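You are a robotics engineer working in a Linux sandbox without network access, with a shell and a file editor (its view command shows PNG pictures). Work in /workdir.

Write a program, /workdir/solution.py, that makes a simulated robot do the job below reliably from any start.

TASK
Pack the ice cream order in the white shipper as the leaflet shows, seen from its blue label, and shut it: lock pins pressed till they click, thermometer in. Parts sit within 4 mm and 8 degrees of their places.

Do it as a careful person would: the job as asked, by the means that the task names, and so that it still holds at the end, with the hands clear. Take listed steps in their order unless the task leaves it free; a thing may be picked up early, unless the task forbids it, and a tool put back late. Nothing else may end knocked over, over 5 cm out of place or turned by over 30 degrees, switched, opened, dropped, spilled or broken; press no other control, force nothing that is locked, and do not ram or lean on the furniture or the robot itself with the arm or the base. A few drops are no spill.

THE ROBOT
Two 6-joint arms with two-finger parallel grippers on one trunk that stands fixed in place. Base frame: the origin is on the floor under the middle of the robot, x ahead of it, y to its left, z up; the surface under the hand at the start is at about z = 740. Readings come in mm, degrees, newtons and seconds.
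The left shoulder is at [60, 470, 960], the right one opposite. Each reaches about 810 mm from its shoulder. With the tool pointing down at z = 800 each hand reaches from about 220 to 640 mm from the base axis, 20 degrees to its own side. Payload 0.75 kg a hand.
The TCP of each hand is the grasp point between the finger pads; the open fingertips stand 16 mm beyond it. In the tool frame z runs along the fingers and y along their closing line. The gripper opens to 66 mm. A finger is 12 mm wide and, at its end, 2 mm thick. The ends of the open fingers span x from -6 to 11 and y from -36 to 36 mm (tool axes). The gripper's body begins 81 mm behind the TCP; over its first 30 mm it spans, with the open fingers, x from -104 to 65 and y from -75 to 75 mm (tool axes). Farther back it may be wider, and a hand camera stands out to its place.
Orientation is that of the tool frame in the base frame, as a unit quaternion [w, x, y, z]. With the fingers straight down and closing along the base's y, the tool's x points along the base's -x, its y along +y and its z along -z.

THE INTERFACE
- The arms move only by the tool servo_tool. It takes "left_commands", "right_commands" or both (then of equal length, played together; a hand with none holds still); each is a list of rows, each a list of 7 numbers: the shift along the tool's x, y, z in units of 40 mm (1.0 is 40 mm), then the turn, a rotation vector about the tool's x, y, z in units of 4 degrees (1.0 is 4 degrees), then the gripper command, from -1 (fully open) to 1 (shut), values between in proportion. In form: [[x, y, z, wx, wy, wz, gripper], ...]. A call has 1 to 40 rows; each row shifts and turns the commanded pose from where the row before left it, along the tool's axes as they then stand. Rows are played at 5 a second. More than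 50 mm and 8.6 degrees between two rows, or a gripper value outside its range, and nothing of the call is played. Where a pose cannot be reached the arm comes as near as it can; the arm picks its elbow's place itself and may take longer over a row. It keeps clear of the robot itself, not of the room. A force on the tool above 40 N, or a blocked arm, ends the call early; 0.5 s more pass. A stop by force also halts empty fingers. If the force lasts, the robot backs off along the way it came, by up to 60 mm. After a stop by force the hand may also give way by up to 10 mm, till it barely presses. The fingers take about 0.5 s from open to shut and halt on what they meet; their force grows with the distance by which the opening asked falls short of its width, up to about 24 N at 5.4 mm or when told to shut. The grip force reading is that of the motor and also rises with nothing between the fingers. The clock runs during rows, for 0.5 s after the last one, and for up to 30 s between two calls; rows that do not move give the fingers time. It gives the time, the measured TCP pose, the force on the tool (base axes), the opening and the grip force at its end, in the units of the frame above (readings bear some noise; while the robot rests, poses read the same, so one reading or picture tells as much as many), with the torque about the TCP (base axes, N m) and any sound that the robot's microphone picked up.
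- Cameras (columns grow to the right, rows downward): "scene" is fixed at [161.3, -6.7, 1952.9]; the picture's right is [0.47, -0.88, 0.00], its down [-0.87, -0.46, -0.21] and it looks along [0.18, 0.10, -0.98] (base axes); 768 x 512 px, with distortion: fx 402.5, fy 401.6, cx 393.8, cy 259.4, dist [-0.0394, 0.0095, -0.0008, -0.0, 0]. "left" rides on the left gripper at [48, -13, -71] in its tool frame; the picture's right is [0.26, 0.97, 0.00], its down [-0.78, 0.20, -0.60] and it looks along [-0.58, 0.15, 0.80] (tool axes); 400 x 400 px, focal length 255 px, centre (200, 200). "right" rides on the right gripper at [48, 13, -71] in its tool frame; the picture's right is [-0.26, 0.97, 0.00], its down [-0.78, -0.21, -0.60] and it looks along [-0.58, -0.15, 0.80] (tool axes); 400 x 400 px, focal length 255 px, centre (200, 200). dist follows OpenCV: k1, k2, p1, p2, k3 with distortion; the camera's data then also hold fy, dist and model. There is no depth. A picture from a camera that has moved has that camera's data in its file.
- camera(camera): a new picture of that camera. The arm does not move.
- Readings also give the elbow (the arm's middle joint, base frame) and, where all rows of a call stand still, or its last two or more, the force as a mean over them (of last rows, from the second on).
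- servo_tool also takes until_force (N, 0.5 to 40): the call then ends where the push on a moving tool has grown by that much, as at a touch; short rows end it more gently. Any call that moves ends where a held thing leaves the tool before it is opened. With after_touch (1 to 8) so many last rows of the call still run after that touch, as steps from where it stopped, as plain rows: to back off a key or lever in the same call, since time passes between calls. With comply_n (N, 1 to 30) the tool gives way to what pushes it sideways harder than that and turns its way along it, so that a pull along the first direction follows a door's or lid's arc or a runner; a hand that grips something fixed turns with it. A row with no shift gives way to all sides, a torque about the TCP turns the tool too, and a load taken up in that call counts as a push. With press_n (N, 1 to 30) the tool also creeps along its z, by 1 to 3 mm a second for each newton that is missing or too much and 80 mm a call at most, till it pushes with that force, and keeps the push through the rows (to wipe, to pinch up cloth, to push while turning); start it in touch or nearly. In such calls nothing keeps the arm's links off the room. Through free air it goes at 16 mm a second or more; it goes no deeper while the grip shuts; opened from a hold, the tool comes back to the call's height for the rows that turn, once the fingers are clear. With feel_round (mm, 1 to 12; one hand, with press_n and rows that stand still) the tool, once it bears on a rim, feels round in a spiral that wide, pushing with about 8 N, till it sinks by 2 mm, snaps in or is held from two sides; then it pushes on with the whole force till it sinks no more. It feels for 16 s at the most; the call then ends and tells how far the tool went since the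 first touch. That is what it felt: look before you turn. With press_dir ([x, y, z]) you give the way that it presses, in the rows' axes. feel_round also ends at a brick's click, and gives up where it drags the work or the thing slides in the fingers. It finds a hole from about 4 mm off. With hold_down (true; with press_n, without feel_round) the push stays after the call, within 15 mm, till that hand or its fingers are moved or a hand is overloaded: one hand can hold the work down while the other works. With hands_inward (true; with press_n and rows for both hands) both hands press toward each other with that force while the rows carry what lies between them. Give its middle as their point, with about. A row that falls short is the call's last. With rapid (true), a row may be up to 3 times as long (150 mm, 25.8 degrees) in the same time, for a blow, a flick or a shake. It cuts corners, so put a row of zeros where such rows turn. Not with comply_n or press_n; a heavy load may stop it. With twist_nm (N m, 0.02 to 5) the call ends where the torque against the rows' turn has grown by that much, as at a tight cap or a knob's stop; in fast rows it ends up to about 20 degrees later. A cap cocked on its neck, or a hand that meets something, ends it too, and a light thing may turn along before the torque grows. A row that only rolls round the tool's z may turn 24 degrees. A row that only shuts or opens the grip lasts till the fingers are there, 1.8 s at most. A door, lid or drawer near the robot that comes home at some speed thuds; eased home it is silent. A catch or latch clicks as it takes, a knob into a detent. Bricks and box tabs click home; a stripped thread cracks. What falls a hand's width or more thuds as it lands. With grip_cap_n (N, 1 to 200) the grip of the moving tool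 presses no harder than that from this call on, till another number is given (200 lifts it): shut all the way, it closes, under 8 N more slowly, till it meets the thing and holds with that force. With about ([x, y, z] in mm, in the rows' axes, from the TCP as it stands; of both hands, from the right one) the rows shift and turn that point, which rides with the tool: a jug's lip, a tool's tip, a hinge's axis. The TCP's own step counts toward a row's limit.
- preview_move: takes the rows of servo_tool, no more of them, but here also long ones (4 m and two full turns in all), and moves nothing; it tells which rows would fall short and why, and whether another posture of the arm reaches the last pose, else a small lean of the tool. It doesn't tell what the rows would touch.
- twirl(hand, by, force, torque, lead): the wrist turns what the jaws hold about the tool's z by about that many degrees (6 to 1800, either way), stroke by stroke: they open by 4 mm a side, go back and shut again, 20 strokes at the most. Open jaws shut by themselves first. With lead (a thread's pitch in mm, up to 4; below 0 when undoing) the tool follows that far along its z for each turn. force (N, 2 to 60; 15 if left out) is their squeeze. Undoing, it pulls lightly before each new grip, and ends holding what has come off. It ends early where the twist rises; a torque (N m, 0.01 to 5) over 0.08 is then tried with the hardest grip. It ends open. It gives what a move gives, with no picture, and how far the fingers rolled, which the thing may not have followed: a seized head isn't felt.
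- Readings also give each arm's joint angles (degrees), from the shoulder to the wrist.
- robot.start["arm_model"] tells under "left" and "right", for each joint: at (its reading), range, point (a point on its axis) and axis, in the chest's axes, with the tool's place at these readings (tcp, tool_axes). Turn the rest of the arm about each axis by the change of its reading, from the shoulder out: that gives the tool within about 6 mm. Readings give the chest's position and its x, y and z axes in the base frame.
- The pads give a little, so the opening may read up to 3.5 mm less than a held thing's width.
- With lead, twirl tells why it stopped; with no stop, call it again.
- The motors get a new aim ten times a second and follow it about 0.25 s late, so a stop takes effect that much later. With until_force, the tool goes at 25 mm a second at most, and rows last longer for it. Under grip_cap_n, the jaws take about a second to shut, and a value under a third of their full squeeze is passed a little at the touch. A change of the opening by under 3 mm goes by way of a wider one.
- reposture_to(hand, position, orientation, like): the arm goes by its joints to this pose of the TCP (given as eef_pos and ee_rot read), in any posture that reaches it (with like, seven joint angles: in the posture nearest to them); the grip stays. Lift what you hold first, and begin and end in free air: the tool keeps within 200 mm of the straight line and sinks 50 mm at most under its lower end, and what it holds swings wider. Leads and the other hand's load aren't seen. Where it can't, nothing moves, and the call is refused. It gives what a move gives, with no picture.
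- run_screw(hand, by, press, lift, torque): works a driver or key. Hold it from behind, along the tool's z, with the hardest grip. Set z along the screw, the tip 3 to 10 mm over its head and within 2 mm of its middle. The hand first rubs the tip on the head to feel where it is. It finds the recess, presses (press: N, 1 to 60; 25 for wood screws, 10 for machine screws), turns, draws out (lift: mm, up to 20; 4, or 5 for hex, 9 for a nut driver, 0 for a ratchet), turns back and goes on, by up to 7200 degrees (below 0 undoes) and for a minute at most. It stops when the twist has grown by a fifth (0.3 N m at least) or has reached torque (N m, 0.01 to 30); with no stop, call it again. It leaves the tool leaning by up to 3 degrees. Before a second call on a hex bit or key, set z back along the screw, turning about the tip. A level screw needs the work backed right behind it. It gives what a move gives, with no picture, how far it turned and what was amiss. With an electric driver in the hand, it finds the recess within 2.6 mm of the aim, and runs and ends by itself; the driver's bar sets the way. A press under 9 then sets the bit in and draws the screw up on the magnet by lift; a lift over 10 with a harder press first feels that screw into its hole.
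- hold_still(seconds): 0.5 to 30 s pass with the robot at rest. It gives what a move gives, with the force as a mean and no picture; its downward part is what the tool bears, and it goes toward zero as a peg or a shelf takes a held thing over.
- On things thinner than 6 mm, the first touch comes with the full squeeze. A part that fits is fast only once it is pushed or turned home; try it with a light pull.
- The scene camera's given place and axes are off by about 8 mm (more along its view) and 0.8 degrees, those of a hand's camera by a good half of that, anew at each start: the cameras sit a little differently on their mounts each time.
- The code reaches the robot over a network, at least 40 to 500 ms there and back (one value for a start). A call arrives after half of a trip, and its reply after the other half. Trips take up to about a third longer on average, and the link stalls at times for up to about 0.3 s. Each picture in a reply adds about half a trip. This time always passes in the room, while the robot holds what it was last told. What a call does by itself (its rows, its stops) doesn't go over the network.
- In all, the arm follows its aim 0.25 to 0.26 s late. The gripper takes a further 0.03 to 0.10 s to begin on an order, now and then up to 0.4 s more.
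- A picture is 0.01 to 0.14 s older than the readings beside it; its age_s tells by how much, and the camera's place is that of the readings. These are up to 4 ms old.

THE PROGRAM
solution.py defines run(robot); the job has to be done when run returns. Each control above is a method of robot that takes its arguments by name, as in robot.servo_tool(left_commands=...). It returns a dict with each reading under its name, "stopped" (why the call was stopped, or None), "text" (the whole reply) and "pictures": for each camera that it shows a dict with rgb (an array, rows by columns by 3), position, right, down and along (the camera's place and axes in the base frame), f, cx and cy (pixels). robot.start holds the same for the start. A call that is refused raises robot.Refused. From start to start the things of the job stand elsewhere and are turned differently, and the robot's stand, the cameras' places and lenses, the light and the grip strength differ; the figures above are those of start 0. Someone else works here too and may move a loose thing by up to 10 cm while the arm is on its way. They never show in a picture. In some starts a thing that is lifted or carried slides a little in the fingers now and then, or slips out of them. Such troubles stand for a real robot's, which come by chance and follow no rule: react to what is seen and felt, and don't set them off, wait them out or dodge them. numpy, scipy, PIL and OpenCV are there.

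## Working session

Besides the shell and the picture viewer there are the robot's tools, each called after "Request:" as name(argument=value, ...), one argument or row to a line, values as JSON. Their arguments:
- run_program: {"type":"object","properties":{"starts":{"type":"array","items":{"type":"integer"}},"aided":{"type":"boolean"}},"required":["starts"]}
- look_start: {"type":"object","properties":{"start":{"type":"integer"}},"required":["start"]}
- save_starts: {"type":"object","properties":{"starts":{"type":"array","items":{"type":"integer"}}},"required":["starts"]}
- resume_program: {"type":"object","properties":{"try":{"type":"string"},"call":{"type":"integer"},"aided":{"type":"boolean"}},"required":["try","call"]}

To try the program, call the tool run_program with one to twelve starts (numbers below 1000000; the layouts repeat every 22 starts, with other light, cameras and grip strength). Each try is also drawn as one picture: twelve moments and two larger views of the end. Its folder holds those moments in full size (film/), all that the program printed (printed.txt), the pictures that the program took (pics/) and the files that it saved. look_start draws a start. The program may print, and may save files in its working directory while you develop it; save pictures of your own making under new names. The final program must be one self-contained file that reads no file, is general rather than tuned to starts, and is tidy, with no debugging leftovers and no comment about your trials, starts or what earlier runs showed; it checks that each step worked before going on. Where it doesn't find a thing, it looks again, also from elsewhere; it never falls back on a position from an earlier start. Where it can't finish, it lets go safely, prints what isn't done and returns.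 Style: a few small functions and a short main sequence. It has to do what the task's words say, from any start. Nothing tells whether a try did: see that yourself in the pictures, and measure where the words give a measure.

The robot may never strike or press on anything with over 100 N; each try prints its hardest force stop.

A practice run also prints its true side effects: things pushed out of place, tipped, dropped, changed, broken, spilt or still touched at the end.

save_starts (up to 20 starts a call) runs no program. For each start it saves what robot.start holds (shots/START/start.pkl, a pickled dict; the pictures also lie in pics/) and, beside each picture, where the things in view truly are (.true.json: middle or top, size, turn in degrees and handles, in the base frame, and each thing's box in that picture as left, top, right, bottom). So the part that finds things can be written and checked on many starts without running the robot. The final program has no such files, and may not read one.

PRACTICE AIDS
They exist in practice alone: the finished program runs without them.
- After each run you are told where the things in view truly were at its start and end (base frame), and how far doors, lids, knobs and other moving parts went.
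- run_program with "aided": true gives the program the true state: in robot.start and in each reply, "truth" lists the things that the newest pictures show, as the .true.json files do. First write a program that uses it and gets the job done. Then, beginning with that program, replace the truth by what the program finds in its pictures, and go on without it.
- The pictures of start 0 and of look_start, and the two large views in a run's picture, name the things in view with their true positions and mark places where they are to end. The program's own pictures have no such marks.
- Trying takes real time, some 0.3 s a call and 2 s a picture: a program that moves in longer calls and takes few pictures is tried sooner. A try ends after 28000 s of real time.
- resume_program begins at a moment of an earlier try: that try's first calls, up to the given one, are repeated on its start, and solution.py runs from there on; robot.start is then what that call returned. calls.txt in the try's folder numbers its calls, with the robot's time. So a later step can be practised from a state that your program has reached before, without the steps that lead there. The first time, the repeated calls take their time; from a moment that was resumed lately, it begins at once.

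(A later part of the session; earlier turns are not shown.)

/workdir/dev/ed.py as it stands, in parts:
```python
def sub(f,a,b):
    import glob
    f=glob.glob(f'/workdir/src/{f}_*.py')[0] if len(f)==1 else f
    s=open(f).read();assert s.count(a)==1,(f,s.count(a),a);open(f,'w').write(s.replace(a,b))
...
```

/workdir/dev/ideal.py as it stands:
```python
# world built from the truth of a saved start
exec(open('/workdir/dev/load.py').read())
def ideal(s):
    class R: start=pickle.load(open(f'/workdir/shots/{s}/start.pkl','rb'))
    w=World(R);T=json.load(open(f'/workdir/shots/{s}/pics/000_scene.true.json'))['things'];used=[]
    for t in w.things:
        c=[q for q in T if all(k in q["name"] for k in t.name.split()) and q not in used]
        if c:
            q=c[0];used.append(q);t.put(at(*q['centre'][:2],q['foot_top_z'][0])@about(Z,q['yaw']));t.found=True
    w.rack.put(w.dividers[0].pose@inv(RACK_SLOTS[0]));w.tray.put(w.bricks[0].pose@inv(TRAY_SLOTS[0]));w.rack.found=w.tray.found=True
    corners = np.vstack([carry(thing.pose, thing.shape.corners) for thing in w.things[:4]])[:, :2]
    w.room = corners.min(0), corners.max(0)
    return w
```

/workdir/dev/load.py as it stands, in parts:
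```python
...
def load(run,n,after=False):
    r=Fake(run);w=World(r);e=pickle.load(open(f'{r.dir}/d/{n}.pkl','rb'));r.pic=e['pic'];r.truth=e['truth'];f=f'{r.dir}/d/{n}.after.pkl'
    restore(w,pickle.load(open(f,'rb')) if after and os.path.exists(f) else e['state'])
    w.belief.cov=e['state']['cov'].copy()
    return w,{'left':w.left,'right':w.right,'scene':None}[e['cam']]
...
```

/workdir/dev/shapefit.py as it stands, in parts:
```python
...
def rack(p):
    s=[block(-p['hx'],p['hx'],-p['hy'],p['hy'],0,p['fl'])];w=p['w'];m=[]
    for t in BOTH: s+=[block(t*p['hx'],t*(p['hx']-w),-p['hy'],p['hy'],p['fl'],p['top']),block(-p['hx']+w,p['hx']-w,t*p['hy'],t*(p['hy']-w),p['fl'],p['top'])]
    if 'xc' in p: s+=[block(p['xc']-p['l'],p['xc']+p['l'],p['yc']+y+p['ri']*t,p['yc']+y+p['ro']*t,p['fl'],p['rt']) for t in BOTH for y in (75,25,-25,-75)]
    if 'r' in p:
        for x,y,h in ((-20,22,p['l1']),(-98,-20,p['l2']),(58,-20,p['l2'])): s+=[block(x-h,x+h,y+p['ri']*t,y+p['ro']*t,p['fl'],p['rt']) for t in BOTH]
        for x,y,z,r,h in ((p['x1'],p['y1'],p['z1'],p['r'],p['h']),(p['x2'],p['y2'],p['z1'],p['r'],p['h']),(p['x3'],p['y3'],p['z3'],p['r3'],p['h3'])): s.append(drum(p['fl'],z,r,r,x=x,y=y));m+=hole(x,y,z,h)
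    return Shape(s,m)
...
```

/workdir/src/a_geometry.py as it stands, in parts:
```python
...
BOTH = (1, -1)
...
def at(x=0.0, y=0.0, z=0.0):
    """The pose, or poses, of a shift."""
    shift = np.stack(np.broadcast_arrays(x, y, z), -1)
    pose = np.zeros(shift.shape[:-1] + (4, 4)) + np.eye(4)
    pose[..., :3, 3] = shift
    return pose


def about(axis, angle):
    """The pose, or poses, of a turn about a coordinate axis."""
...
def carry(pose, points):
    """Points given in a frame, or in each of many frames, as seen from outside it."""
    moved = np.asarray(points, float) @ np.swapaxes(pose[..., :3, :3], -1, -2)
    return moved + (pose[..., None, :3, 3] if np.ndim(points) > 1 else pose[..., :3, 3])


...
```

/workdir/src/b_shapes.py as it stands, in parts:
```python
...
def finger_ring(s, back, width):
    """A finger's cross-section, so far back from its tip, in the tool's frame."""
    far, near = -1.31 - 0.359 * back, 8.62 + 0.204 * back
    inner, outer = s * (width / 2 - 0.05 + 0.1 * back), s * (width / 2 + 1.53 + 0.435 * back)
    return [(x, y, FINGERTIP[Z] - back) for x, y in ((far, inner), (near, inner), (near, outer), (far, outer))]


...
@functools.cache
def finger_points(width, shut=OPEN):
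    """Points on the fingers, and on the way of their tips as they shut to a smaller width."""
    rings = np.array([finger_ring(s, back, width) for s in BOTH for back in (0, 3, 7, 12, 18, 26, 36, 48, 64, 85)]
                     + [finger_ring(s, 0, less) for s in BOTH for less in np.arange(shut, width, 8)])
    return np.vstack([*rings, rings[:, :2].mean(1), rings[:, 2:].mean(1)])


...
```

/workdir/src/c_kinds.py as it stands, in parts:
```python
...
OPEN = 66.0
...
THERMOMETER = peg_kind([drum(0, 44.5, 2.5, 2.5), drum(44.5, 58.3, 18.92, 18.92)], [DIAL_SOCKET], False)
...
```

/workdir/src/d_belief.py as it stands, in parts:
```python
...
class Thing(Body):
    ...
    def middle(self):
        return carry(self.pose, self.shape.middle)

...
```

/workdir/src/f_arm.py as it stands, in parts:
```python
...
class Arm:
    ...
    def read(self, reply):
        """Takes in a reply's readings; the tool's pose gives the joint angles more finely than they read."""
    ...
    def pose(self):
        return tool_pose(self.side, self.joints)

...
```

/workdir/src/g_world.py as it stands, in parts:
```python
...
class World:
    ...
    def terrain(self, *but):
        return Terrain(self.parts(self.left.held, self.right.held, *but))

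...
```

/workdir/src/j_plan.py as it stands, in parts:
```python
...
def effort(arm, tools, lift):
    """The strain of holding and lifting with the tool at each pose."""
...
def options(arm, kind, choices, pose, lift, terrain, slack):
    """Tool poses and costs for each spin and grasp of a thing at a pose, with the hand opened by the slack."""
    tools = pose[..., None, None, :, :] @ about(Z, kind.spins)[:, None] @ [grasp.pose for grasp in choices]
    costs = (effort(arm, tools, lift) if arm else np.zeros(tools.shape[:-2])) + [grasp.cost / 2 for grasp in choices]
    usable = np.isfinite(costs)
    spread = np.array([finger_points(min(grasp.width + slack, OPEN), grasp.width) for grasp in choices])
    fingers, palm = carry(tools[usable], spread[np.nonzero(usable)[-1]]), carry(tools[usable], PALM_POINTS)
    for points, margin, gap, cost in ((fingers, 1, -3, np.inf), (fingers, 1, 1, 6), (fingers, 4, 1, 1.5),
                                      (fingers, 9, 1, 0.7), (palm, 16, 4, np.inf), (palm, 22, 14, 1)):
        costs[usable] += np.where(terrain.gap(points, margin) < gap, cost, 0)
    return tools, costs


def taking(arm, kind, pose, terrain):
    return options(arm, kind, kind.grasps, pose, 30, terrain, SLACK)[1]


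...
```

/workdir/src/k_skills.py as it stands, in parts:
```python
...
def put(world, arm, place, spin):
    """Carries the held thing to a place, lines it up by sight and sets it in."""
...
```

```bash
cd /workdir && cat src/k_skills.py src/l_drag.py src/z_main.py | head -510
```

```text
# ---------------------------------------------------------------- picking up and putting down

def stand_off(world, arm, pose):
    """A pose back from a grasp, where the wide open fingers are clear of everything."""
    back = pose @ at(z=-30)
    return raised(arm, back, max(35, 15 - world.terrain().gap(carry(back, finger_points(OPEN)), 12)))


def lose(thing, why):
    """Marks a thing, or what it is seated in, as lost."""
    while thing.home:
        thing = thing.parent
    thing.put(thing.pose)
    thing.found = False
    raise Trouble(f"the {thing.name} {why}")


def confirm(world, arm, thing):
    """Looks at a thing, which has to be where it is believed to be."""
    if world.look(arm).shows(thing) is False:
        thing.loosen(8, 3, thing.kind.tips)
        if not world.look(arm).shows(thing):
            lose(thing, "has moved")


def check_hold(arm):
    """Makes sure that the fingers still hold the thing."""
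    if not -3.9 < arm.width - arm.grasp.width < 3 or arm.width < 0.6:
        thing, arm.held = arm.held, None
        lose(thing, "is not in the hand")


def allow_slip(arm, amount):
    arm.held.doubt(amount * np.array([2, 0.2, 2, 0.5, 4, 0.3]), arm.pose @ PADS)


def approach(world, arm, thing, grasp):
    """Brings the open hand close above a grasp, and looks at the thing twice on the way."""
    arm.opening, arm.work = OPEN, thing
    travel(world, arm, stand_off(world, arm, thing.pose @ grasp.pose))
    thing.loosen(2, 1)
    confirm(world, arm, thing)
    arm.opening = min(grasp.width + SLACK, OPEN)
    arm.slide(raised(arm, thing.pose @ grasp.pose, 28))
    thing.loosen(1, 0.5)
    confirm(world, arm, thing)


def seize(world, arm, thing, grasp):
    approach(world, arm, thing, grasp)
    arm.settle(raised(arm, thing.pose @ grasp.pose, 0), 1.2, 8)
    note("at grasp", to_step(inv(thing.pose @ grasp.pose) @ arm.pose), arm.joints.round())  #D
    arm.grip(grasp.width + 8)
    arm.grip(0)
    note("gripped", arm.width)  #D


def withdraw(world, arm):
    """Opens a little and draws the hand clear."""
    arm.grip(arm.width + 9)
    arm.held = None
    arm.slide(raised(arm, arm.pose, 26), 6)
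    arm.slide(stand_off(world, arm, arm.pose), 20)
    arm.grip(OPEN)


def take(world, arm, thing, grasp):
    """Lifts a thing, which the fingers centre between them and which rides with the hand from then on."""
    seize(world, arm, thing, grasp)
    pads = grasp.pose @ PADS
    slip = to_step(inv(thing.pose @ pads) @ arm.pose @ PADS) * [1, 0, 1, 0, 1, 0]
    thing.put(arm.pose @ PADS @ inv(pads @ to_pose(slip)), arm)
    thing.doubt([1, 0.3, 1, 0.8, 1, 0.5], arm.pose @ PADS)
    arm.held, arm.grasp, thing.clicked = thing, grasp, False
    check_hold(arm)
    arm.slide(raised(arm, arm.pose, 18), 5)
    check_hold(arm)


def witness(world, arm):
    """Has the other arm look at what this one holds, from the side and slantwise to the fingers' closing line."""
    def dislike(sights, _=None):
        return 14 * abs(sights[..., Z] + 0.6) + 4 * abs(abs(unit(sights[..., :2]) @ arm.pose[:2, Y]) - 0.65)

    other, point = arm.other, (arm.held.middle + arm.held.pose[:3, 3]) / 2
    sight, distance = point - other.camera.pose[:3, 3], max(290, 2.1 * arm.held.shape.radius)
    aside = norm(unit(sight) - other.pose[:3, :3] @ unit(FOCUS - other.camera.local[:3, 3]))
    if aside < 0.2 and abs(norm(sight) - distance) < 110 and dislike(unit(sight)) < 2.5:
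        return world.look(other)
    return inspect(world, point, distance, dislike)


def find_in_hand(world, arm, view):
    """Searches a view for the held thing, which may have swung or slid far between the fingers."""
    thing, before, pads = arm.held, arm.held.pose, arm.pose @ PADS
    for swing in (0, -20, 20, -40, 40, -60, 60, 0):
        thing.put(pads @ about(Y, swing) @ inv(pads) @ before, arm)
        allow_slip(arm, 2.5)
        if (fit(view, thing, world.parts(thing), 0.65) or 0) >= 0.65:
            note("found in hand", swing, to_step(thing.local @ arm.grasp.pose))  #D
            return


def measure(world, arm, place, again=False):
    """Looks how the held thing stands to a place; with both hands' cameras where it has to fit into something."""
    check_hold(arm)
    allow_slip(arm, 0.4 if again else 1)
    if place.host:
        place.host.loosen(2, 1)
    view = world.look(arm) if not place.host else world.look(arm.other) if again else witness(world, arm)
    if view.shows(arm.held) is False:
        find_in_hand(world, arm, view)
    if place.host and not world.look(arm).shows(place.host) and not view.shows(place.host):
        confirm(world, arm, place.host)


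def wiggle(arm, pose, size):
    """Bears down lightly with the held thing while circling and twisting it about a pose."""
    beat = np.arange(1, 29) * np.pi / 3.5
    swell = size * np.sin(beat / 8)
    poses = pose @ at(swell * np.cos(beat), swell * np.sin(beat)) @ about(Z, 0.4 * swell * np.sin(0.6 * beat))
    arm.follow([solve_joints(arm.side, holding(arm, pose)) for pose in poses], False, 1.7 * size)


def lower(arm, goal, slack=0.0):
    """Lets the held thing down to a pose step by step, and works it in where it catches sooner than the slack allows."""
    thing, lead = arm.held, np.zeros(3)
    sizes = [1.2, 1.8] if thing.kind in (PIN, THERMOMETER) else [2, 3, 4, 5]
    for _ in range(40):
        height = (thing.pose - goal)[Z, 3]
        aim = at(z=height - 6 if height > 8 else 0) @ goal
        arm.slide(holding(arm, at(*lead) @ aim), 3.5, learn=False)
        left = (thing.pose - goal)[Z, 3]
        note("lower", to_step(inv(goal) @ thing.pose), lead)  #D
        caught = lead[Z] < -2 and left > height - 1.2
        if left < 2 or caught and left < slack:
            return True
        if caught and not sizes:
            break
        if caught:
            wiggle(arm, at(z=left) @ goal, sizes.pop(0))
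            note("wiggled", to_step(inv(goal) @ thing.pose))  #D
        lead = np.clip(lead - (thing.pose - aim)[:3, 3] / 2, [-1.5, -1.5, -3], 1.5) * (not caught)
    return False


def set_in(world, arm, place, spin):
    """Takes the held thing along the way into a place; tells whether it got there."""
    thing = arm.held
    stations = [place.pose @ station @ spin for station in place.entry] or [at(z=place.depth + 5) @ place.pose @ spin]
    arm.settle(holding(arm, stations[0]), 1.0 if place.host else 3.0)
    note("over", to_step(inv(stations[0]) @ thing.pose), "in hand", to_step(thing.local @ arm.grasp.pose), arm.joints.round())  #D
    if not all(lower(arm, station) for station in stations[1:]):
        return False
    if thing.kind in (LONG, SHORT) and place.entry:
        measure(world, arm, place, again=True)
        note("entered", to_step(inv(place.pose @ spin) @ thing.pose))  #D
        if abs(thing.pose[Z, X]) > 0.028:
            return False
    return lower(arm, at(z=place.drop) @ place.pose @ spin, 9)


def release(world, arm, place, pose):
    """Lets go of the held thing and looks whether it has come to rest at about this pose."""
    thing = arm.held
    check_hold(arm)
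    thing.put(pose, place.host)
    thing.loosen(2.5, 3, 2.5)
    withdraw(world, arm)
    if place.host:
        place.host.loosen(1.5, 0.7)
        world.look(arm.other)
    confirm(world, arm, thing)


def put(world, arm, place, spin):
    """Carries the held thing to a place, lines it up by sight and sets it in."""
    def over(height):
        return holding(arm, at(z=place.depth + height) @ place.pose @ spin)

    hold = arm.held.local
    travel(world, arm, over(22))
    for _ in range(5):
        measure(world, arm, place)
        if abs(to_step(arm.held.local @ inv(hold))[4]) > 12:
            raise Trouble(f"the {arm.held.name} has swung in the fingers")
        if place.host:
            arm.slide(over(12))
            measure(world, arm, place, again=True)
        if set_in(world, arm, place, spin):
            return release(world, arm, place, place.pose @ spin)
        arm.slide(over(22), 6)
    raise Trouble(f"the {arm.held.name} does not go in")


def bring(world, thing, goals):
    """Gets a thing to one of the places, in several moves if need be, and tells to which."""
    for _ in range(6):
        checkpoint(world, thing.name)  #D
        if thing.parent in world.arms:
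            arm, stops = thing.parent, detours(world, thing, goals, [thing.parent])
            put(world, arm, *cheapest_stop(world, arm, stops))
        near = min(goals, key=lambda goal: goal.misfit(thing.pose))
        if near.misfit(thing.pose)[0] < 12 and not near.holds(thing):
            thing.loosen(2, 2, 2)
            inspect(world, thing.middle, 150 + thing.shape.radius, aslant)
        if near.holds(thing):
            return near
        arm, grasp, stops = plan(world, thing, goals)
        take(world, arm, thing, grasp)
        put(world, arm, *cheapest_stop(world, arm, stops))
    raise Trouble(f"the {thing.name} does not stay in its place")


def set_aside(world, thing, arms):
    terrain = Terrain(world.parts(thing) + world.reserved)
    places = [place for place in free_places(world, thing, arms) if handy(world, thing.kind, place.pose, terrain)]
    if not places:
        raise Trouble(f"there is no room to set the {thing.name} down")
    bring(world, thing, places)


def bear_down(arm, pin, end):
    """Pushes the fingertips toward a pose, firmly at least, and harder till the pin clicks or they slip off it."""
    arm.slide(end, 2, learn=False)
    for push in (4, 7, 10, 13, 16, 19, 22):
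        miss = (arm.pose - end)[:3, 3]
        if (push <= 10 or not pin.clicked) and norm(miss[:2]) < 8 and miss[Z] > -4:
            arm.follow([solve_joints(arm.side, end)], False, push)
            note("pressed", push, (arm.pose - end)[:3, 3])  #D
    arm.slide(raised(arm, end, 18), 6, learn=False)


def press_home(world, pin, seat):
    """Presses a pin that stands in its hole home with the shut fingers; one that will not click is taken out."""
    for _ in range(3):
        costs = {arm: options(arm, PIN, PRESSES, pin.pose, 28, world.terrain(pin), SLACK)[1] for arm in world.arms}
        arm = min(costs, key=lambda arm: costs[arm].min())
        touch = cheapest_grasp(pin, costs[arm], PRESSES)
        approach(world, arm, pin, touch)
        arm.grip(1)
        arm.settle(raised(arm, pin.pose @ touch.pose, 5), 1.2, 8)
        home = at(z=(seat.pose - pin.pose)[Z, 3]) @ pin.pose
        bear_down(arm, pin, raised(arm, home @ touch.pose, -1))
        pin.put(home if pin.clicked else pin.pose, seat.host)
        pin.loosen(1, 1, 3)
        withdraw(world, arm)
        confirm(world, arm, pin)
        if pin.clicked:
            return
    set_aside(world, pin, [arm])
    raise Trouble("the lock pin does not click")


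# ---------------------------------------------------------------- pulling the shipper within reach

FOOTPRINT = SHIPPER.shape.points[(SHIPPER.shape.points[:, Z] < 1) | (abs(SHIPPER.shape.points[:, X]) > 187)][::3]
FINGER_ROOM = Shape([block(-25, 25, -40, 40, 0, 90)])


def flat_poses(spots):
    """Poses on the table for rows of x, y and yaw."""
    return at(spots[..., 0], spots[..., 1], TABLE) @ about(Z, spots[..., 2])


def spot_of(pose):
    return np.r_[pose[:2, 3], np.degrees(np.arctan2(pose[Y, X], pose[X, X]))]


def packing_needs(world):
    """For each open seat that is hard to reach: the arms, the tool poses on the shipper, their costs and the lift."""
    pose = world.shipper.pose
    for seat in world.open_seats():
        if seat.kind in (LONG, SHORT, BRICK, LID, PIN):
            terrain = Terrain([(SHIPPER.shape, pose)] + [(LID.shape, pose @ at(z=85))] * (seat.kind is PIN))
            tools, costs = options(None, seat.kind, seat.kind.grasps, at(z=4) @ seat.pose, 0, terrain, 6)
            good = (costs < 5) & (tools[..., Z, Z] < -0.6)
            yield world.arms if seat.kind in (BRICK, PIN) else [world.left], inv(pose) @ tools[good], costs[good], seat.depth


def cheapest_spot(seed, free, cost):
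    """The cheapest free spot about a seed, found by drawing ever closer samples."""
    spots = seed[None]
    for spread in ([90, 90, 15], [25, 25, 6], [8, 12, 3], [3, 6, 1]):
        tries = np.vstack([spots, spots[RANDOM.integers(len(spots), size=8000)] + RANDOM.normal(0, spread, (8000, 3))])
        tries = tries[free(tries, 5)][:200]
        spots = tries[np.argsort(cost(tries))[:6]] if len(tries) else spots
    return spots[0]


def drag_route(world, movable):
    """Poses along a free way to where the shipper is easiest to pack; none if it stands well enough."""
    pose, first = world.shipper.pose, world.dividers[0]
    terrain = Terrain(world.parts(world.shipper, *movable) + [(FINGER_ROOM, first.pose)] * (not first.home))
    start, needs = spot_of(pose), list(packing_needs(world))

    def free(spots, margin):
        points = carry(flat_poses(spots), FOOTPRINT)
        trodden = (abs(carry(inv(pose), points)[..., :2]) < SHIPPER.shape.high[:2] + 20).all(-1)
        allowed = (points[..., X] > world.room[0][X]) & (points[..., X] < BACK) & (points[..., Y] < world.room[1][Y])
        return ((terrain.height(points, margin) == TABLE) & (trodden | allowed)).all(-1)

    def cost(spots):
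        return norm((spots - start) / [150, 150, 60], axis=1) + sum(
            np.min([effort(arm, flat_poses(spots)[:, None] @ tools, lift) + costs for arm in arms], (0, 2), initial=30)
            for arms, tools, costs, lift in needs)

    goals = np.array([cheapest_spot(start + [0, 0, turn], free, cost) for turn in (0, -90, 90)])
    gains = cost(start[None]) - cost(goals)
    note("berth", start, cost(start[None]), goals[gains.argmax()], gains)  #D
    nudges = np.array(sorted(grid(range(-80, 81, 4), range(-80, 81, 4), [0]), key=norm))
    for goal in goals[np.argsort(-gains)[:(gains > 2).sum()]]:
        spots = np.linspace(start, goal, int(norm((goal - start) / [20, 20, 6])) + 2)[1:-1]
        fitting = free(spots[:, None] + nudges, 7)
        spots = np.vstack([start, spots + nudges[fitting.argmax(1)], goal])
        if fitting.any(1).all() and free(goal, 5) and abs(np.diff(spots, axis=0)).max() < 40:
            return list(flat_poses(spots[1:]))
    return []


def drag(world, route):
    """Slides the shipper by its wall along the route, as far as one grasp will take it."""
    shipper, poses = world.shipper, np.array([world.shipper.pose, *route])
    corners = carry(poses, SHIPPER.shape.corners[:4])
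    holds = carry(poses[1:], [grasp.pose[:3, 3] for grasp in SHIPPER.grasps])
    twists = abs(np.cross(corners[1:, None] - holds[:, :, None], unit(np.diff(corners, axis=0))[:, None])[..., Z].mean(2))
    strains = {arm: taking(arm, SHIPPER, poses, world.terrain(shipper)) for arm in world.arms}
    count = max(np.isfinite(np.maximum.accumulate(costs)).sum(0).max() for costs in strains.values())
    if count < 2:
        raise Trouble("the shipper is out of reach")
    costs = {arm: strains[arm][:count].max(0) + twists[:count - 1].mean(0) / 40 for arm in world.arms}
    arm = min(costs, key=lambda arm: costs[arm].min())
    seize(world, arm, shipper, cheapest_grasp(shipper, costs[arm]))
    tool = arm.pose
    for pose in [*poses[1:count], poses[count - 1]]:
        tool = pose @ inv(flat_poses(spot_of(shipper.pose))) @ tool
        arm.slide(raised(arm, tool, 0), 5, learn=False)
        shipper.put(pose)
        shipper.loosen(8, 3, 1.5)
        if not world.look().shows(shipper):
            confirm(world, arm, shipper)
        note("dragged", to_step(inv(pose) @ shipper.pose), to_step(inv(tool) @ arm.pose), arm.width)  #D
        if abs(arm.width - 18) > 7 or norm((arm.pose - tool)[:3, 3]) > 12:
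            break
    withdraw(world, arm)
    shipper.put(flat_poses(spot_of(shipper.pose)))
    shipper.loosen(4, 2)
    confirm(world, arm, shipper)


def small_things(world):
    return [thing for thing in world.cups + world.pins + [world.thermometer] if not thing.home]


def make_room(world, route):
    """Sets aside the small things that the shipper would sweep away, or that its lid would put out of reach."""
    lid = LID.shape, route[-1] @ at(z=85)
    world.reserved = [(SHIPPER.shape, pose) for pose in route] + [lid]
    swept, shut = Terrain(world.reserved), Terrain([lid])
    for arm in world.arms:
        if arm.held:
            set_aside(world, arm.held, [arm])
    for thing in small_things(world):
        hit = thing.parent is not world.rack and swept.height(carry(thing.pose, thing.shape.corners), 10).max() > TABLE
        if hit or thing not in world.cups and not handy(world, thing.kind, thing.pose, shut):
            set_aside(world, thing, world.arms)
    world.reserved = []


def draw_near(world):
    """Pulls the shipper closer if the arms could not pack it where it is."""
    for _ in range(5):
        if world.berth and max(world.berth.misfit(world.shipper.pose)) < 6:
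            return
        route = drag_route(world, small_things(world) + [thing for thing in world.things if thing.home])
        if not route:
            break
        make_room(world, route)
        checkpoint(world, "drag")  #D
        drag(world, route)
    world.berth = Place(SHIPPER, None, world.shipper.pose, 0)


# ---------------------------------------------------------------- the job

def take_stock(world):
    """Draws the empty hands clear, and finds again what is lost or no longer shows in its place."""
    for arm in world.arms:
        if arm.held:
            with contextlib.suppress(Trouble):
                check_hold(arm)
        if not arm.held and arm.opening < OPEN:
            withdraw(world, arm)
    world.look()
    for thing in world.things:
        if not thing.found or thing.misses > 1 and not thing.home and thing.parent not in world.arms:
            note("STOCK", thing.name, thing.found, thing.misses)  #D
            find_again(world, thing)


def review(world):
    """Looks over the packed parts; those that do not sit right are to be done again."""
    packed = [thing for thing in world.things if thing.home]
    for thing in packed:
        thing.loosen(1, 1, 1)
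    views = [inspect(world, point, 300) for point in carry(world.shipper.pose, [(-70, 0, 80), (70, 0, 80)])]
    for thing in packed:
        note("review", thing.name, *thing.home.misfit(thing.pose), [view.shares.get(thing) and round(float(view.shares[thing]), 2) for view in views])  #D
        if all(view.shows(thing, MISS) is False for view in views):
            thing.home, thing.found = None, False
        elif any(view.shows(thing) for view in views) and not thing.home.holds(thing, 1.3):
            thing.home = None
    return all(thing.home for thing in packed)


def secure_pins(world):
    """Puts pins that balance on their tips right beside a tray into the rack's sockets, lest a nudge topple them."""
    for pin in world.pins:
        tip = pin.pose[:3, 3]
        if pin.pose[Z, Z] > 0.9 and tip[Z] < TABLE + 4 < world.terrain(pin).height(tip, 10):
            if sockets := free_sockets(world, pin):
                with contextlib.suppress(Unreachable):
                    bring(world, pin, sockets)


def prepare(world, kinds):
    """Makes ready to pack things of these kinds."""
    for arm in world.arms:
        if arm.held and arm.held.kind not in kinds:
            set_aside(world, arm.held, [arm])
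    if not (world.left.held or world.right.held or world.lid.parent):
        secure_pins(world)
    draw_near(world)
    if LID in kinds and not world.lid.parent:
        make_room(world, [world.shipper.pose])


def fill(world, seats):
    """Puts the part that is nearest to hand in one of the seats."""
    kinds = [seat.kind for seat in seats]
    prepare(world, kinds)
    spare = [thing for thing in world.things if not thing.home and thing.kind in kinds]
    spare.sort(key=lambda thing: (thing.parent not in world.arms, abs(thing.middle - world.shipper.middle)[Y]))
    for thing in spare:
        with contextlib.suppress(Unreachable):
            seat = bring(world, thing, [seat for seat in seats if seat.kind is thing.kind])
            thing.put(thing.pose, seat.host)
            thing.loosen(1, 1, 1)
            if thing.kind is PIN:
                press_home(world, thing, seat)
            thing.home, world.left.shunned, world.right.shunned = seat, [], []
            verdict(world, thing, thing.home)  #D
            return
    raise Trouble(f"the {spare[0].name} cannot be grasped as it lies")


def advance(world):
    """Does the next bit of the job; tells whether all is done and checked."""
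    if not world.room:
        survey(world)
    take_stock(world)
    for seats in filter(None, map(world.open_seats, world.steps)):
        if seats[0].kind is not LID or world.lid.parent or review(world):
            fill(world, seats)
        return False
    return review(world)


def clear_hands(world):
    """Sets down what is still held, and takes the hands away."""
    for arm in world.arms * 3:
        with contextlib.suppress(Trouble, world.robot.Refused):
            if arm.held:
                set_aside(world, arm.held, [arm])
            if arm.opening < OPEN:
                withdraw(world, arm)
    for arm in world.arms:
        with contextlib.suppress(Trouble, world.robot.Refused):
            step_back(world, arm)


def run(robot):
    robot = Logged(robot)  #D
    world, tries, done = World(robot), collections.Counter(), False
    resume(robot, world)  #D
    while not done and tries[len(world.open_seats())] < 8:
        tries[len(world.open_seats())] += 1
        try:
            done = advance(world)
        except (Trouble, robot.Refused) as trouble:
            print(f"Mishap: {trouble}.")
            for arm in world.arms:
                arm.shunned.append(arm.angles)
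            note("MISHAP", trouble)  #D
            checkpoint(world, "mishap")  #D
    clear_hands(world)
    parts = [thing.name for thing in world.things if not thing.home and any(seat.kind is thing.kind for seat in world.seats)]
    print("The order is packed and shut." if done else f"Not done: {', '.join(parts) or 'the last check'}.")
    finish(world)  #D
```

```bash
cd /workdir && cat build.sh && cat dev/ed.py && cat dev/hooks.py | head -150 && cat dev/tplan.py | head -60
```

```text
#!/bin/bash
# ./build.sh        -> solution.py with development hooks (notes.txt, d/ snapshots)
# ./build.sh final  -> clean solution.py (lines ending in #D dropped)
cd /workdir
if [ "$1" = final ]; then cat src/*.py | grep -v '#D$' > solution.py; else cat src/*.py dev/hooks.py > solution.py; echo "RESUME = '$1'" >> solution.py; fi
python -c "import ast;ast.parse(open('solution.py').read())" && wc -l solution.py
def sub(f,a,b):
    import glob
    f=glob.glob(f'/workdir/src/{f}_*.py')[0] if len(f)==1 else f
    s=open(f).read();assert s.count(a)==1,(f,s.count(a),a);open(f,'w').write(s.replace(a,b))
def cut(f,a,b,new):
    import glob
    f=glob.glob(f'/workdir/src/{f}_*.py')[0];s=open(f).read();i=s.index(a);j=s.index(b,i) if b else len(s);open(f,'w').write(s[:i]+new+s[j:])


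# ---- development hooks
import pickle, time, os, traceback
np.set_printoptions(precision=2, suppress=True, linewidth=190)
MOVES = []
_LOG = {"t": 0, "calls": 0, "pic": 0, "t0": time.time(), "file": None}


def note(*a):
    a = [round(float(v), 2) if isinstance(v, (float, np.floating)) else v for v in a]
    print(f"[{_LOG['calls']} {_LOG['t']:.0f}s]", *a, file=_LOG["file"], flush=True)


def _bodies(w): return w.things + [w.scene, w.left.camera, w.right.camera, w.left, w.right]


def snapshot(w):
    B = _bodies(w); ix = lambda b: None if b is None else B.index(b)
    return dict(mean=w.belief.mean.copy(), cov=w.belief.cov.copy(), room=w.room, berth=w.berth and w.berth.local, clicked=[t.clicked for t in w.things], misses=[t.misses for t in w.things],
                things=[(t.base, ix(t.parent), t.found, t.home and w.seats.index(t.home)) for t in w.things], scene=w.scene.base,
                arms=[dict(bias=a.bias.copy(), friction=a.friction.copy(), command=a.command, opening=a.opening, angles=a.angles, width=a.width,
                           held=ix(a.held), grasp=a.grasp and vars(a.grasp)) for a in w.arms])


def restore(w, s):
    B = _bodies(w); w.belief.mean, w.belief.cov, w.room, w.scene.base = s["mean"].copy(), s["cov"].copy(), s["room"], s["scene"]
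    w.berth = None if s.get("berth") is None else Place(SHIPPER, None, s["berth"], 0)
    for t, c in zip(w.things, s.get("clicked", [])): t.clicked = c
    for t, c in zip(w.things, s.get("misses", [])): t.misses = c
    for t, (base, p, f, h) in zip(w.things, s["things"]):
        t.base, t.parent, t.found = base, None if p is None else B[p], f
        t.home = None if h is None else w.seats[h]
    for a, d in zip(w.arms, s["arms"]):
        vars(a).update(d); a.held = None if d["held"] is None else B[d["held"]]; a.grasp = d["grasp"] and Grasp(d["grasp"]["pose"], d["grasp"]["width"])


class Logged:
    def __init__(s, robot):
        s.robot, s.start, s.Refused, s.world, s.truth = robot, robot.start, robot.Refused, None, robot.start.get("truth")
        os.makedirs("d", exist_ok=True); _LOG["file"] = open("notes.txt", "w")
        if RESUME: s.start = pickle.load(open(f"/workdir/runs/{RESUME.split(':')[0]}/d/start.pkl", "rb"))
        pickle.dump(dict(s.start), open("d/start.pkl", "wb"))

    def __getattr__(s, name):
        def call(**kw):
            _LOG["calls"] += 1
            if RESUME.count(":") == 2 and _LOG["calls"] > int(RESUME.split(":")[2]): finish(s.world); raise RuntimeError("dev stop")
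            r = getattr(s.robot, name)(**kw); _LOG["t"] = r.get("time", _LOG["t"]); s.truth = r.get("truth") or s.truth
            if name == "camera":
                _LOG["pic"] = _LOG["calls"]
                pickle.dump(dict(cam=kw["camera"], pic=r["pictures"][kw["camera"]], state=snapshot(s.world), truth=s.truth), open(f"d/{_LOG['calls']}.pkl", "wb"))
            elif name != "preview_move":
                odd = {k: v for k, v in r.items() if not k.startswith(("left_", "right_", "chest", "left j", "right j")) and k not in ("text", "time", "pictures", "truth", "stops so far", "stopped") and v is not None}
                if odd: note("REPLY", name, odd)
            return r
        return call


def tag(w, t): return t.name[:2] + t.name.split()[-1][:2] * (" " in t.name) + str(w.things.index(t))


def seen(w, view):
    note("look", "L" if view.camera is w.left.camera else "R" if view.camera is w.right.camera else "S",
         " ".join(f"{tag(w, t)}:{s * 100:.0f}{'!' * bool(s < MATCH)}" for t, s in view.shares.items() if s is not None))
    s = snapshot(w); s["cov"] = s["cov"][:1, :1]
    pickle.dump(s, open(f"d/{_LOG['pic']}.after.pkl", "wb")); view.number = _LOG["pic"]


def checkpoint(w, what):
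    note("CHECKPOINT", what); pickle.dump(snapshot(w), open(f"d/cp{_LOG['calls']}.pkl", "wb"))


def keep_views(w, views): pickle.dump([(getattr(v, "number", None), v.pose) for v in views], open("d/views.pkl", "wb")); checkpoint(w, "views")


def report(w):
    for t in w.things:
        c = [q for q in w.robot.truth or [] if all(k in q["name"] for k in t.name.split())]
        if c and t.found:
            q = min(c, key=lambda q: norm(q["centre"] - t.middle))
            note("truth", tag(w, t), t.middle - q["centre"], (to_step(t.pose)[5] - q["yaw"] + 90) % 180 - 90)


def finish(w):
    pickle.dump(MOVES, open("d/moves.pkl", "wb")); note("END real", round(time.time() - _LOG["t0"]), "cpu", round(time.process_time()))


def resume(robot, w):
    robot.world = w
    if RESUME:
        run, n = RESUME.split(":")[:2]; restore(w, pickle.load(open(f"/workdir/runs/{run}/d/cp{n}.pkl", "rb"))); _LOG["calls"] = int(n)


def verdict(w, t, seat):
    T = w.robot.truth or []; S = [q for q in T if "insulated" in q["name"]]; c = [q for q in T if all(k in q["name"] for k in t.name.split())]
    if S and c:
        P = at(*S[0]["centre"][:2], 740) @ about(Z, S[0]["yaw"]); m = carry(P @ inv(w.shipper.pose) @ seat.pose, t.shape.middle); q = min(c, key=lambda q: norm(q["centre"] - m))
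        note("VERDICT", t.name, P[:3, :3].T @ (q["centre"] - m), "tilt", q["tilt"])
    else: note("VERDICT", t.name)
# plans the whole job on ideal worlds
exec(open('/workdir/dev/ideal.py').read())
def note(*a): pass
def fake_bring(w,t,goals):
    out=''
    for k in range(5):
        try: arm,g,stops=plan(w,t,goals)
        except Trouble as e: return out+'FAIL'
        c0=taking(arm,t.kind,t.pose,w.terrain(t)).min()
        t.put(arm.pose@inv(g.pose),arm);arm.held,arm.grasp=t,g
        try: p,spin=cheapest_stop(w,arm,stops)
        except Trouble: arm.held=None;t.put(goals[0].pose);return out+'FAIL2'
        c=leaving(arm,[g],p,w.terrain()).min();arm.held=None;t.put(p.pose@spin,p.host)
        out+='%s%d/%d'%(arm.name[0].upper(),c0,c)+('(%d,%s)'%(np.degrees(np.arctan2(g.pose[Z,X]*-1,-g.pose[Z,Z])),'H' if p.host else round(p.pose[Z,Z])))*(t.kind is THERMOMETER)
        if p in goals: return out
    return out+'LOOP'
for s in map(int,sys.argv[1:] or range(22)):
    t0=time.time();w=ideal(s);w.room[1][X]=BACK;print(s,end=' ')
    T=json.load(open(f'/workdir/shots/{s}/pics/000_scene.true.json'))['things'];q=[q for q in T if 'therm' in q['name']][0];th=w.thermometer
    if q['tilt']>170: th.put(at(*q['centre'][:2],TABLE)@THERMOMETER.rests[1])
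    elif q['tilt']>80: P=about(Z,q['yaw'])@THERMOMETER.rests[0];th.put(at(*(q['centre']-carry(P,th.shape.middle)))@P)
    for p,k in zip(w.pins,PIN.sockets):
        if not p.found: p.put(w.rack.pose@k);p.found=True
    while w.open_seats():
        seats=next(filter(None,map(w.open_seats,w.steps)))
        if not w.berth:
            for k in range(3):
                small=[t for t in w.cups+w.pins+[th] if t.found];r=drag_route(w,small)
                if r:
                    w.reserved=[(SHIPPER.shape,p) for p in r]+[(LID.shape,r[-1]@at(z=85))];sw=Terrain(w.reserved);shut=Terrain(w.reserved[-1:])
                    for t in small:
                        if sw.height(carry(t.pose,t.shape.corners),10).max()>TABLE or t not in w.cups and not handy(w,t.kind,t.pose,shut):
                            ter=Terrain(w.parts(t)+w.reserved);print('aside',tag(w,t),fake_bring(w,t,[p for p in free_places(w,t,w.arms) if handy(w,t.kind,p.pose,ter)]),end=' ')
                    w.reserved=[];w.shipper.put(r[-1]);print('drag',spot_of(r[-1]).round(),end=' ')
                else: break
            w.berth=1
        sp=[t for t in w.things if any(t.kind is seat.kind for seat in seats) and not t.home]
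        for t in sorted(sp,key=lambda t:abs(t.middle-w.shipper.middle)[Y]):
            G=[k for k in seats if k.kind is t.kind]
            if not t.found: break
            o=fake_bring(w,t,G);print(tag(w,t)[:2],o,end=' ')
            if o!='FAIL': break
        t.home=min(G,key=lambda k:k.misfit(t.pose));t.put(t.home.pose,t.home.host)
    print('%ds'%(time.time()-t0),flush=True)
```

```bash
cd /workdir && python - <<'E'
exec(open('dev/ed.py').read())
sub('b','''def finger_points(width, shut=OPEN):
    """Points on the fingers, and on the way of their tips as they shut to a smaller width."""''','''def finger_points(width, stroke=0.0):
    """Points on the fingers, and on the way of their tips as they shut by a stroke."""''')
sub('b','''[finger_ring(s, 0, less) for s in BOTH for less in np.arange(shut, width, 8)])''','''[finger_ring(s, 0, width - stroke / part) for s in BOTH for part in (1, 2)])''')
sub('j','''    spread = np.array([finger_points(min(grasp.width + slack, OPEN), grasp.width) for grasp in choices])
''','''    strokes = [min(slack, OPEN - grasp.width) for grasp in choices]
    spread = np.array([finger_points(grasp.width + stroke, stroke) for grasp, stroke in zip(choices, strokes)])
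''')
E
./build.sh; (timeout 550 python dev/tplan.py 0 1 2 3 4 5 6 7 8 9 10 > tmp/p1.txt 2>&1 &  timeout 550 python dev/tplan.py 11 12 13 14 15 16 17 18 19 20 21 > tmp/p2.txt 2>&1; wait); cat tmp/p1.txt tmp/p2.txt | cut -c1-420 | head -30
```

```text
2151 solution.py
0 drag [519. 189. -91.] lo L0/0 sh L0/0 sh L0/0 ch L0/1 pi L0/1 st R0/0L0/1 ch R0/0L0/1 pi R0/0L0/1 st R0/0L0/1 ic R0/0L1/1 ic R0/0L1/1 ic R0/0L1/1 ic R0/0L1/3 li L0/0 lo L0/1 lo R0/2 th L0/0(20,H) 31s
1 drag [575. 215. -83.] lo L0/0 sh L0/0 sh L0/0 ch L0/1 pi L0/1 st R0/0L0/1 st R0/0L0/1 ch R0/0L0/1 pi R0/0L0/3 ic R2/2L0/0 ic R1/1L0/0 ic R0/0L0/2 ic R0/0L1/7 li L0/0 lo L0/1 lo R0/8 th L0/0(90,0)L0/4(50,H) 35s
2 drag [520. 234. -83.] lo L0/0 sh L0/0 sh L0/0 ch L0/2 st R0/0L0/1 pi R0/0L0/1 ch R0/0L0/1 pi R0/0L0/1 st R0/0L0/1 ic R0/0L1/1 ic R0/0L1/1 ic R0/0L1/1 ic R0/0L1/1 li L0/0 lo L0/1 lo L0/2 th L1/0(20,H) 32s
3 drag [521. 236. -82.] lo L0/0 sh L0/0 sh L0/0 ch L0/1 pi L0/1 st R0/0L0/1 pi R0/0L0/1 st R0/0L0/1 ch R0/0L0/1 ic R0/1L1/0 ic R0/0L1/1 ic R0/0L1/1 ic R0/0L1/1 li L0/0 lo L0/1 lo L0/2 th L1/0(20,H) 36s
4 aside th19 L1/0(-180,-1) drag [568. 274.  96.] lo L0/0 sh L0/0 sh L0/0 pi L0/1 st L0/2 pi R0/0L0/1 ch R0/0L0/1 st R0/0L0/1 ch R0/0L0/1 ic R2/2L0/1 ic R1/1L0/1 ic R0/0L0/1 ic R0/0L1/5 li L0/0 lo L0/1 lo L0/5 th L0/1(-130,0)L0/4(50,H) 45s
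5 drag [574. 223. -84.] lo L0/0 sh L0/0 sh L0/0 pi L0/1 st L0/2 pi R0/0L0/3 st R0/0L0/1 ch R0/0L0/1 ch R0/0L0/1 ic R2/2L0/1 ic R1/1L0/1 ic R0/0L0/2 ic R0/0L2/7 li L0/0 lo L0/1 lo R0/8 th L1/0(-180,-1)L0/1(-130,0)L0/4(50,H) 42s
6 aside th19 L1/0(-180,-1) drag [572. 350. -83.] lo L0/0 sh L0/0 sh L0/0 ch L0/1 pi L0/1 pi L0/1 st R0/0L0/1 ch L0/1 st R0/0L0/1 ic L1/2 ic L4/5 ic R2/2L0/0 ic R1/0L0/5 li L0/0 lo L0/0 lo L0/2 th L1/2(-135,0)L0/4(50,H) 36s
7 lo L0/0 sh L0/0 sh L0/0 ch L0/1 pi L0/1 st L0/1 pi R0/0L0/1 st R0/0L0/1 ch R0/0L0/1 ic L2/2 ic R1/1L0/0 ic R0/0L0/0 ic R0/0L0/2 li L0/0 lo L0/0 lo L0/1 th L1/0(20,H) 26s
8 drag [569. 272. -84.] lo L0/0 sh L0/0 sh L0/0 ch L0/1 pi L0/1 pi R0/0L0/2 st L1/2 ch R1/1L0/1 st R0/0L0/1 ic R2/2L0/1 ic R1/1L0/1 ic R0/0L1/0 ic R0/0L1/5 li L0/0 lo L0/1 lo L0/3 th L0/0(20,H) 34s
9 drag [516. 250. -86.] lo L0/0 sh L0/0 sh L0/0 ch L0/2 pi L0/1 st R0/0L0/1 pi R0/0L0/1 st R0/0L0/1 ch R0/0L0/1 ic R0/0L1/1 ic R0/0L1/1 ic R0/0L1/1 ic R0/0L1/1 li L0/0 lo L0/1 lo L0/1 th L1/0(20,H) 37s
10 drag [519. 173. -89.] lo L0/0 sh L0/0 sh L0/0 pi L0/1 ch L1/2 pi R0/0L0/2 st R0/0L0/1 st R0/0L0/1 ch R0/0L0/1 ic R0/0L1/1 ic R0/0L1/1 ic R0/0L1/1 ic R0/0L1/3 li L0/0 lo L0/1 lo R0/2 th L0/0(20,H) 38s
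11 aside th19 FAIL drag [568. 276. -84.] lo L0/0 sh L0/0 sh L0/0 ch L0/1 pi L0/1 st L0/2 st R0/0L0/1 ch R0/0L0/1 pi R0/0L0/2 ic R2/2L0/1 ic R1/1L0/1 ic R0/0L1/0 ic R0/0L1/5 li L0/0 lo L0/1 lo L0/5 th FAIL 27s
12 aside th19 L0/0(-180,-1) drag [571. 414. -80.] lo L0/0 sh L0/0 sh L0/0 pi L0/1 st L0/1 pi L0/1 st R0/0L0/1 ch L0/1 ch R0/0L0/1 ic L1/2 ic L4/6 ic R2/2L0/0 ic R1/0L0/5 li L0/0 lo L0/0 lo L0/1 th L1/1(-130,0)L0/4(50,H) 28s
13 drag [519. 321. -84.] lo L0/0 sh L0/0 sh L0/0 ch L0/1 pi L0/1 pi L1/3 st R0/0L0/1 ch R0/0L0/1 st R0/0L0/1 ic L2/2 ic R1/1L0/0 ic R0/0L0/0 ic R0/0L0/0 li L0/0 lo L0/0 lo L0/1 th L1/0(9,H) 28s
14 drag [568. 283. -84.] lo L0/0 sh L0/0 sh L0/0 pi L0/1 pi R0/0L0/1 st L0/2 ch R0/0L0/1 ch R0/0L0/1 st R0/0L0/1 ic R2/1L1/0 ic R1/1L1/0 ic R0/0L1/0 ic R0/0L1/4 li L0/0 lo L0/1 lo L0/3 th L0/0(70,0)L0/4(50,H) 32s
15 aside th19 L6/0(70,0) drag [565. 306. -84.] lo L0/0 sh L0/0 sh L0/0 ch L0/1 pi L0/1 st L0/2 pi R0/0L0/2 ch R0/0L0/2 st R0/0L0/1 ic R2/2L0/1 ic R1/1L0/0 ic R0/0L1/0 ic R0/0L1/4 li L0/0 lo L0/1 lo L0/3 th L4/0(110,0)L0/4(50,H) 37s
16 drag [521.  90. -85.] lo L0/0 sh L0/0 sh L0/1 ch FAIL pi R0/3 ch R0/0L2/2L0/1 st R0/0L2/2L0/1 ch R0/0L2/2L0/2 st R0/0L2/2L0/1 pi R0/0L2/2L0/2 ic R0/1 ic R0/2 ic R0/0L4/5 ic R0/0L4/6 li L0/0 lo L0/0 lo R0/1 th L1/0(-180,-1)L0/1(-130,0)L0/4(50,H) 55s
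17 lo L0/0 sh L0/0 sh L0/0 ch L0/1 pi L0/1 st L0/1 st R0/0L0/1 ch R0/0L0/1 pi R0/0L0/1 ic L2/2 ic R1/1L0/0 ic R0/0L0/0 ic R0/0L0/2 li L0/0 lo L0/0 lo L0/2 th L1/1(-130,0)L0/4(50,H) 29s
18 drag [568. 271. -84.] lo L0/0 sh L0/0 sh L0/0 ch L0/1 pi L0/1 st L0/2 st R0/0L0/1 pi R0/0L0/2 ch R0/0L0/1 ic R2/2L0/1 ic R1/1L0/1 ic R0/0L1/0 ic R0/0L1/5 li L0/0 lo L0/1 lo L0/3 th L0/0(20,H) 31s
19 drag [570. 260. -84.] lo L0/0 sh L0/0 sh L0/0 ch L0/1 pi L0/1 st L1/2 st R0/0L0/1 ch R0/0L0/1 pi R0/0L0/2 ic R2/2L0/1 ic R1/1L0/1 ic R0/0L0/1 ic R0/0L2/4 li L0/0 lo L0/1 lo L0/8 th L0/3(45,H) 35s
20 drag [571. 304. -81.] lo L0/0 sh L0/0 sh L0/0 ch L0/1 pi L0/1 ch R0/0L0/2 st R0/0L0/1 pi R0/0L0/2 st R0/0L0/1 ic R2/2L0/1 ic R1/1L0/1 ic R0/0L1/0 ic R0/0L1/3 li L0/0 lo L0/1 lo L0/2 th L0/0(-89,0)L0/4(50,H) 49s
21 drag [517. 247. -85.] lo L0/0 sh L0/0 pi L0/0 pi R0/0L0/0 ch R0/0L0/1 st R0/0L0/1 st R0/0L0/1 ch R0/0L0/1 ic R0/1L1/0 ic R0/0L0/1 ic R0/0L0/1 ic R0/0L0/1 li L0/0 lo L0/0 lo L0/1 th L1/0(20,H) 43s
```

```bash
cd /workdir && cat dev/ideal.py | head -40; cat > tmp/t11.py <<'E'
exec(open('/workdir/dev/ideal.py').read())
def note(*a): pass
s=11;w=ideal(s)
T=json.load(open(f'/workdir/shots/{s}/pics/000_scene.true.json'))['things'];q=[q for q in T if 'therm' in q['name']][0];th=w.thermometer
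print({k:q[k] for k in ('centre','yaw','tilt')})
P=about(Z,q['yaw'])@THERMOMETER.rests[0];th.put(at(*(q['centre']-carry(P,th.shape.middle)))@P)
print(th.pose.round(2), (inv(w.rack.pose)@th.pose).round(2))
for t in w.things: print(t.name,t.found,t.middle.round())
for arm in w.arms:
    c=taking(arm,th.kind,th.pose,w.terrain(th));print(c.min(), c.min(0))
    tools = th.pose @ about(Z, th.kind.spins)[:, None] @ [g.pose for g in th.kind.grasps]
    print(effort(arm,tools,30).min(0))
E
python tmp/t11.py | head -70; grep -h "thermo" runs/024_start11/notes.txt | head -20
```

```text
# world built from the truth of a saved start
exec(open('/workdir/dev/load.py').read())
def ideal(s):
    class R: start=pickle.load(open(f'/workdir/shots/{s}/start.pkl','rb'))
    w=World(R);T=json.load(open(f'/workdir/shots/{s}/pics/000_scene.true.json'))['things'];used=[]
    for t in w.things:
        c=[q for q in T if all(k in q["name"] for k in t.name.split()) and q not in used]
        if c:
            q=c[0];used.append(q);t.put(at(*q['centre'][:2],q['foot_top_z'][0])@about(Z,q['yaw']));t.found=True
    w.rack.put(w.dividers[0].pose@inv(RACK_SLOTS[0]));w.tray.put(w.bricks[0].pose@inv(TRAY_SLOTS[0]));w.rack.found=w.tray.found=True
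    corners = np.vstack([carry(thing.pose, thing.shape.corners) for thing in w.things[:4]])[:, :2]
    w.room = corners.min(0), corners.max(0)
    return w
{'centre': [423.0, 392.0, 760.0], 'yaw': -161.0, 'tilt': 94}
[[ -0.     0.33  -0.95 450.56]
 [ -0.    -0.95  -0.33 401.49]
 [ -1.     0.     0.   760.  ]
 [  0.     0.     0.     1.  ]] [[   0.      0.95    0.33 -181.49]
 [  -0.      0.33   -0.95   66.56]
 [  -1.      0.      0.     20.  ]
 [   0.      0.      0.      1.  ]]
shipper True [600. 205. 788.]
lid True [539. 587. 768.]
divider rack True [384. 220. 767.]
brick tray True [ 514. -115.  750.]
long divider True [406. 240. 768.]
short divider True [364. 318. 768.]
short divider True [364. 162. 768.]
ice brick True [599. -40. 789.]
ice brick True [599. -90. 789.]
ice brick True [ 599. -140.  789.]
ice brick True [ 599. -190.  789.]
strawberry cup True [ 391. -115.  774.]
strawberry cup True [ 613. -301.  766.]
chocolate cup True [ 351. -306.  766.]
chocolate cup True [469. -40. 774.]
pistachio cup True [391. -40. 774.]
pistachio cup True [ 523. -321.  766.]
lock pin False [ 0.  0. 24.]
lock pin False [ 0.  0. 24.]
thermometer True [423. 392. 760.]
inf [inf inf inf inf inf inf inf inf inf inf inf inf inf inf inf inf inf inf inf inf inf inf inf inf inf inf inf inf inf]
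[3.56 3.   4.92  inf  inf  inf  inf  inf  inf  inf 4.28 3.15 2.54  inf 1.17 1.   0.96 0.05 1.41 0.36 2.45 1.35 2.8  1.7  3.18 2.09  inf  inf  inf]
inf [inf inf inf inf inf inf inf inf inf inf inf inf inf inf inf inf inf inf inf inf inf inf inf inf inf inf inf inf inf]
[inf inf inf inf inf inf inf inf inf inf inf inf inf inf inf inf inf inf inf inf inf inf inf inf inf inf inf inf inf]
[50 200s] candidates thermometer (0.31, array([259., 938., 759.]), 0.0) (0.26, array([ 512., -403.,  769.]), -1.0) (0.23, array([420., 389., 759.]), 0.0)
[53 239s] candidates thermometer (0.24, array([ 357., 1142.,  759.]), 0.0) (0.21, array([ 373., 1135.,  759.]), 0.0) (0.21, array([ 338., 1141.,  759.]), 0.0)
[55 272s] candidates thermometer (0.2, array([ 612., -329.,  769.]), -1.0) (0.17, array([ 362., -309.,  759.]), 0.0) (0.16, array([ 618., -312.,  759.]), 0.0)
[64 303s] CHECKPOINT thermometer
[64 303s] plan thermometer left 1.51 start 1.38 56
[82 352s] CHECKPOINT thermometer
[946 2173s] CHECKPOINT thermometer
[946 2173s] misfit thermometer 291.57 93.15
[946 2173s] plan thermometer left 11.96 start 1.89 119
[967 2224s] CHECKPOINT thermometer
[967 2224s] misfit thermometer 384.07 92.73
[967 2224s] plan thermometer left 5.67 start 0.34 119
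[1000 2295s] CHECKPOINT thermometer
[1000 2295s] misfit thermometer 0.32 0.73
[1000 2295s] misfit thermometer 0.32 0.73
[1000 2295s] VERDICT thermometer [-1.   -0.59 -0.15] tilt 0
[1005 2307s] review thermometer 1.5 0.06 [0.79, 0.75]
```

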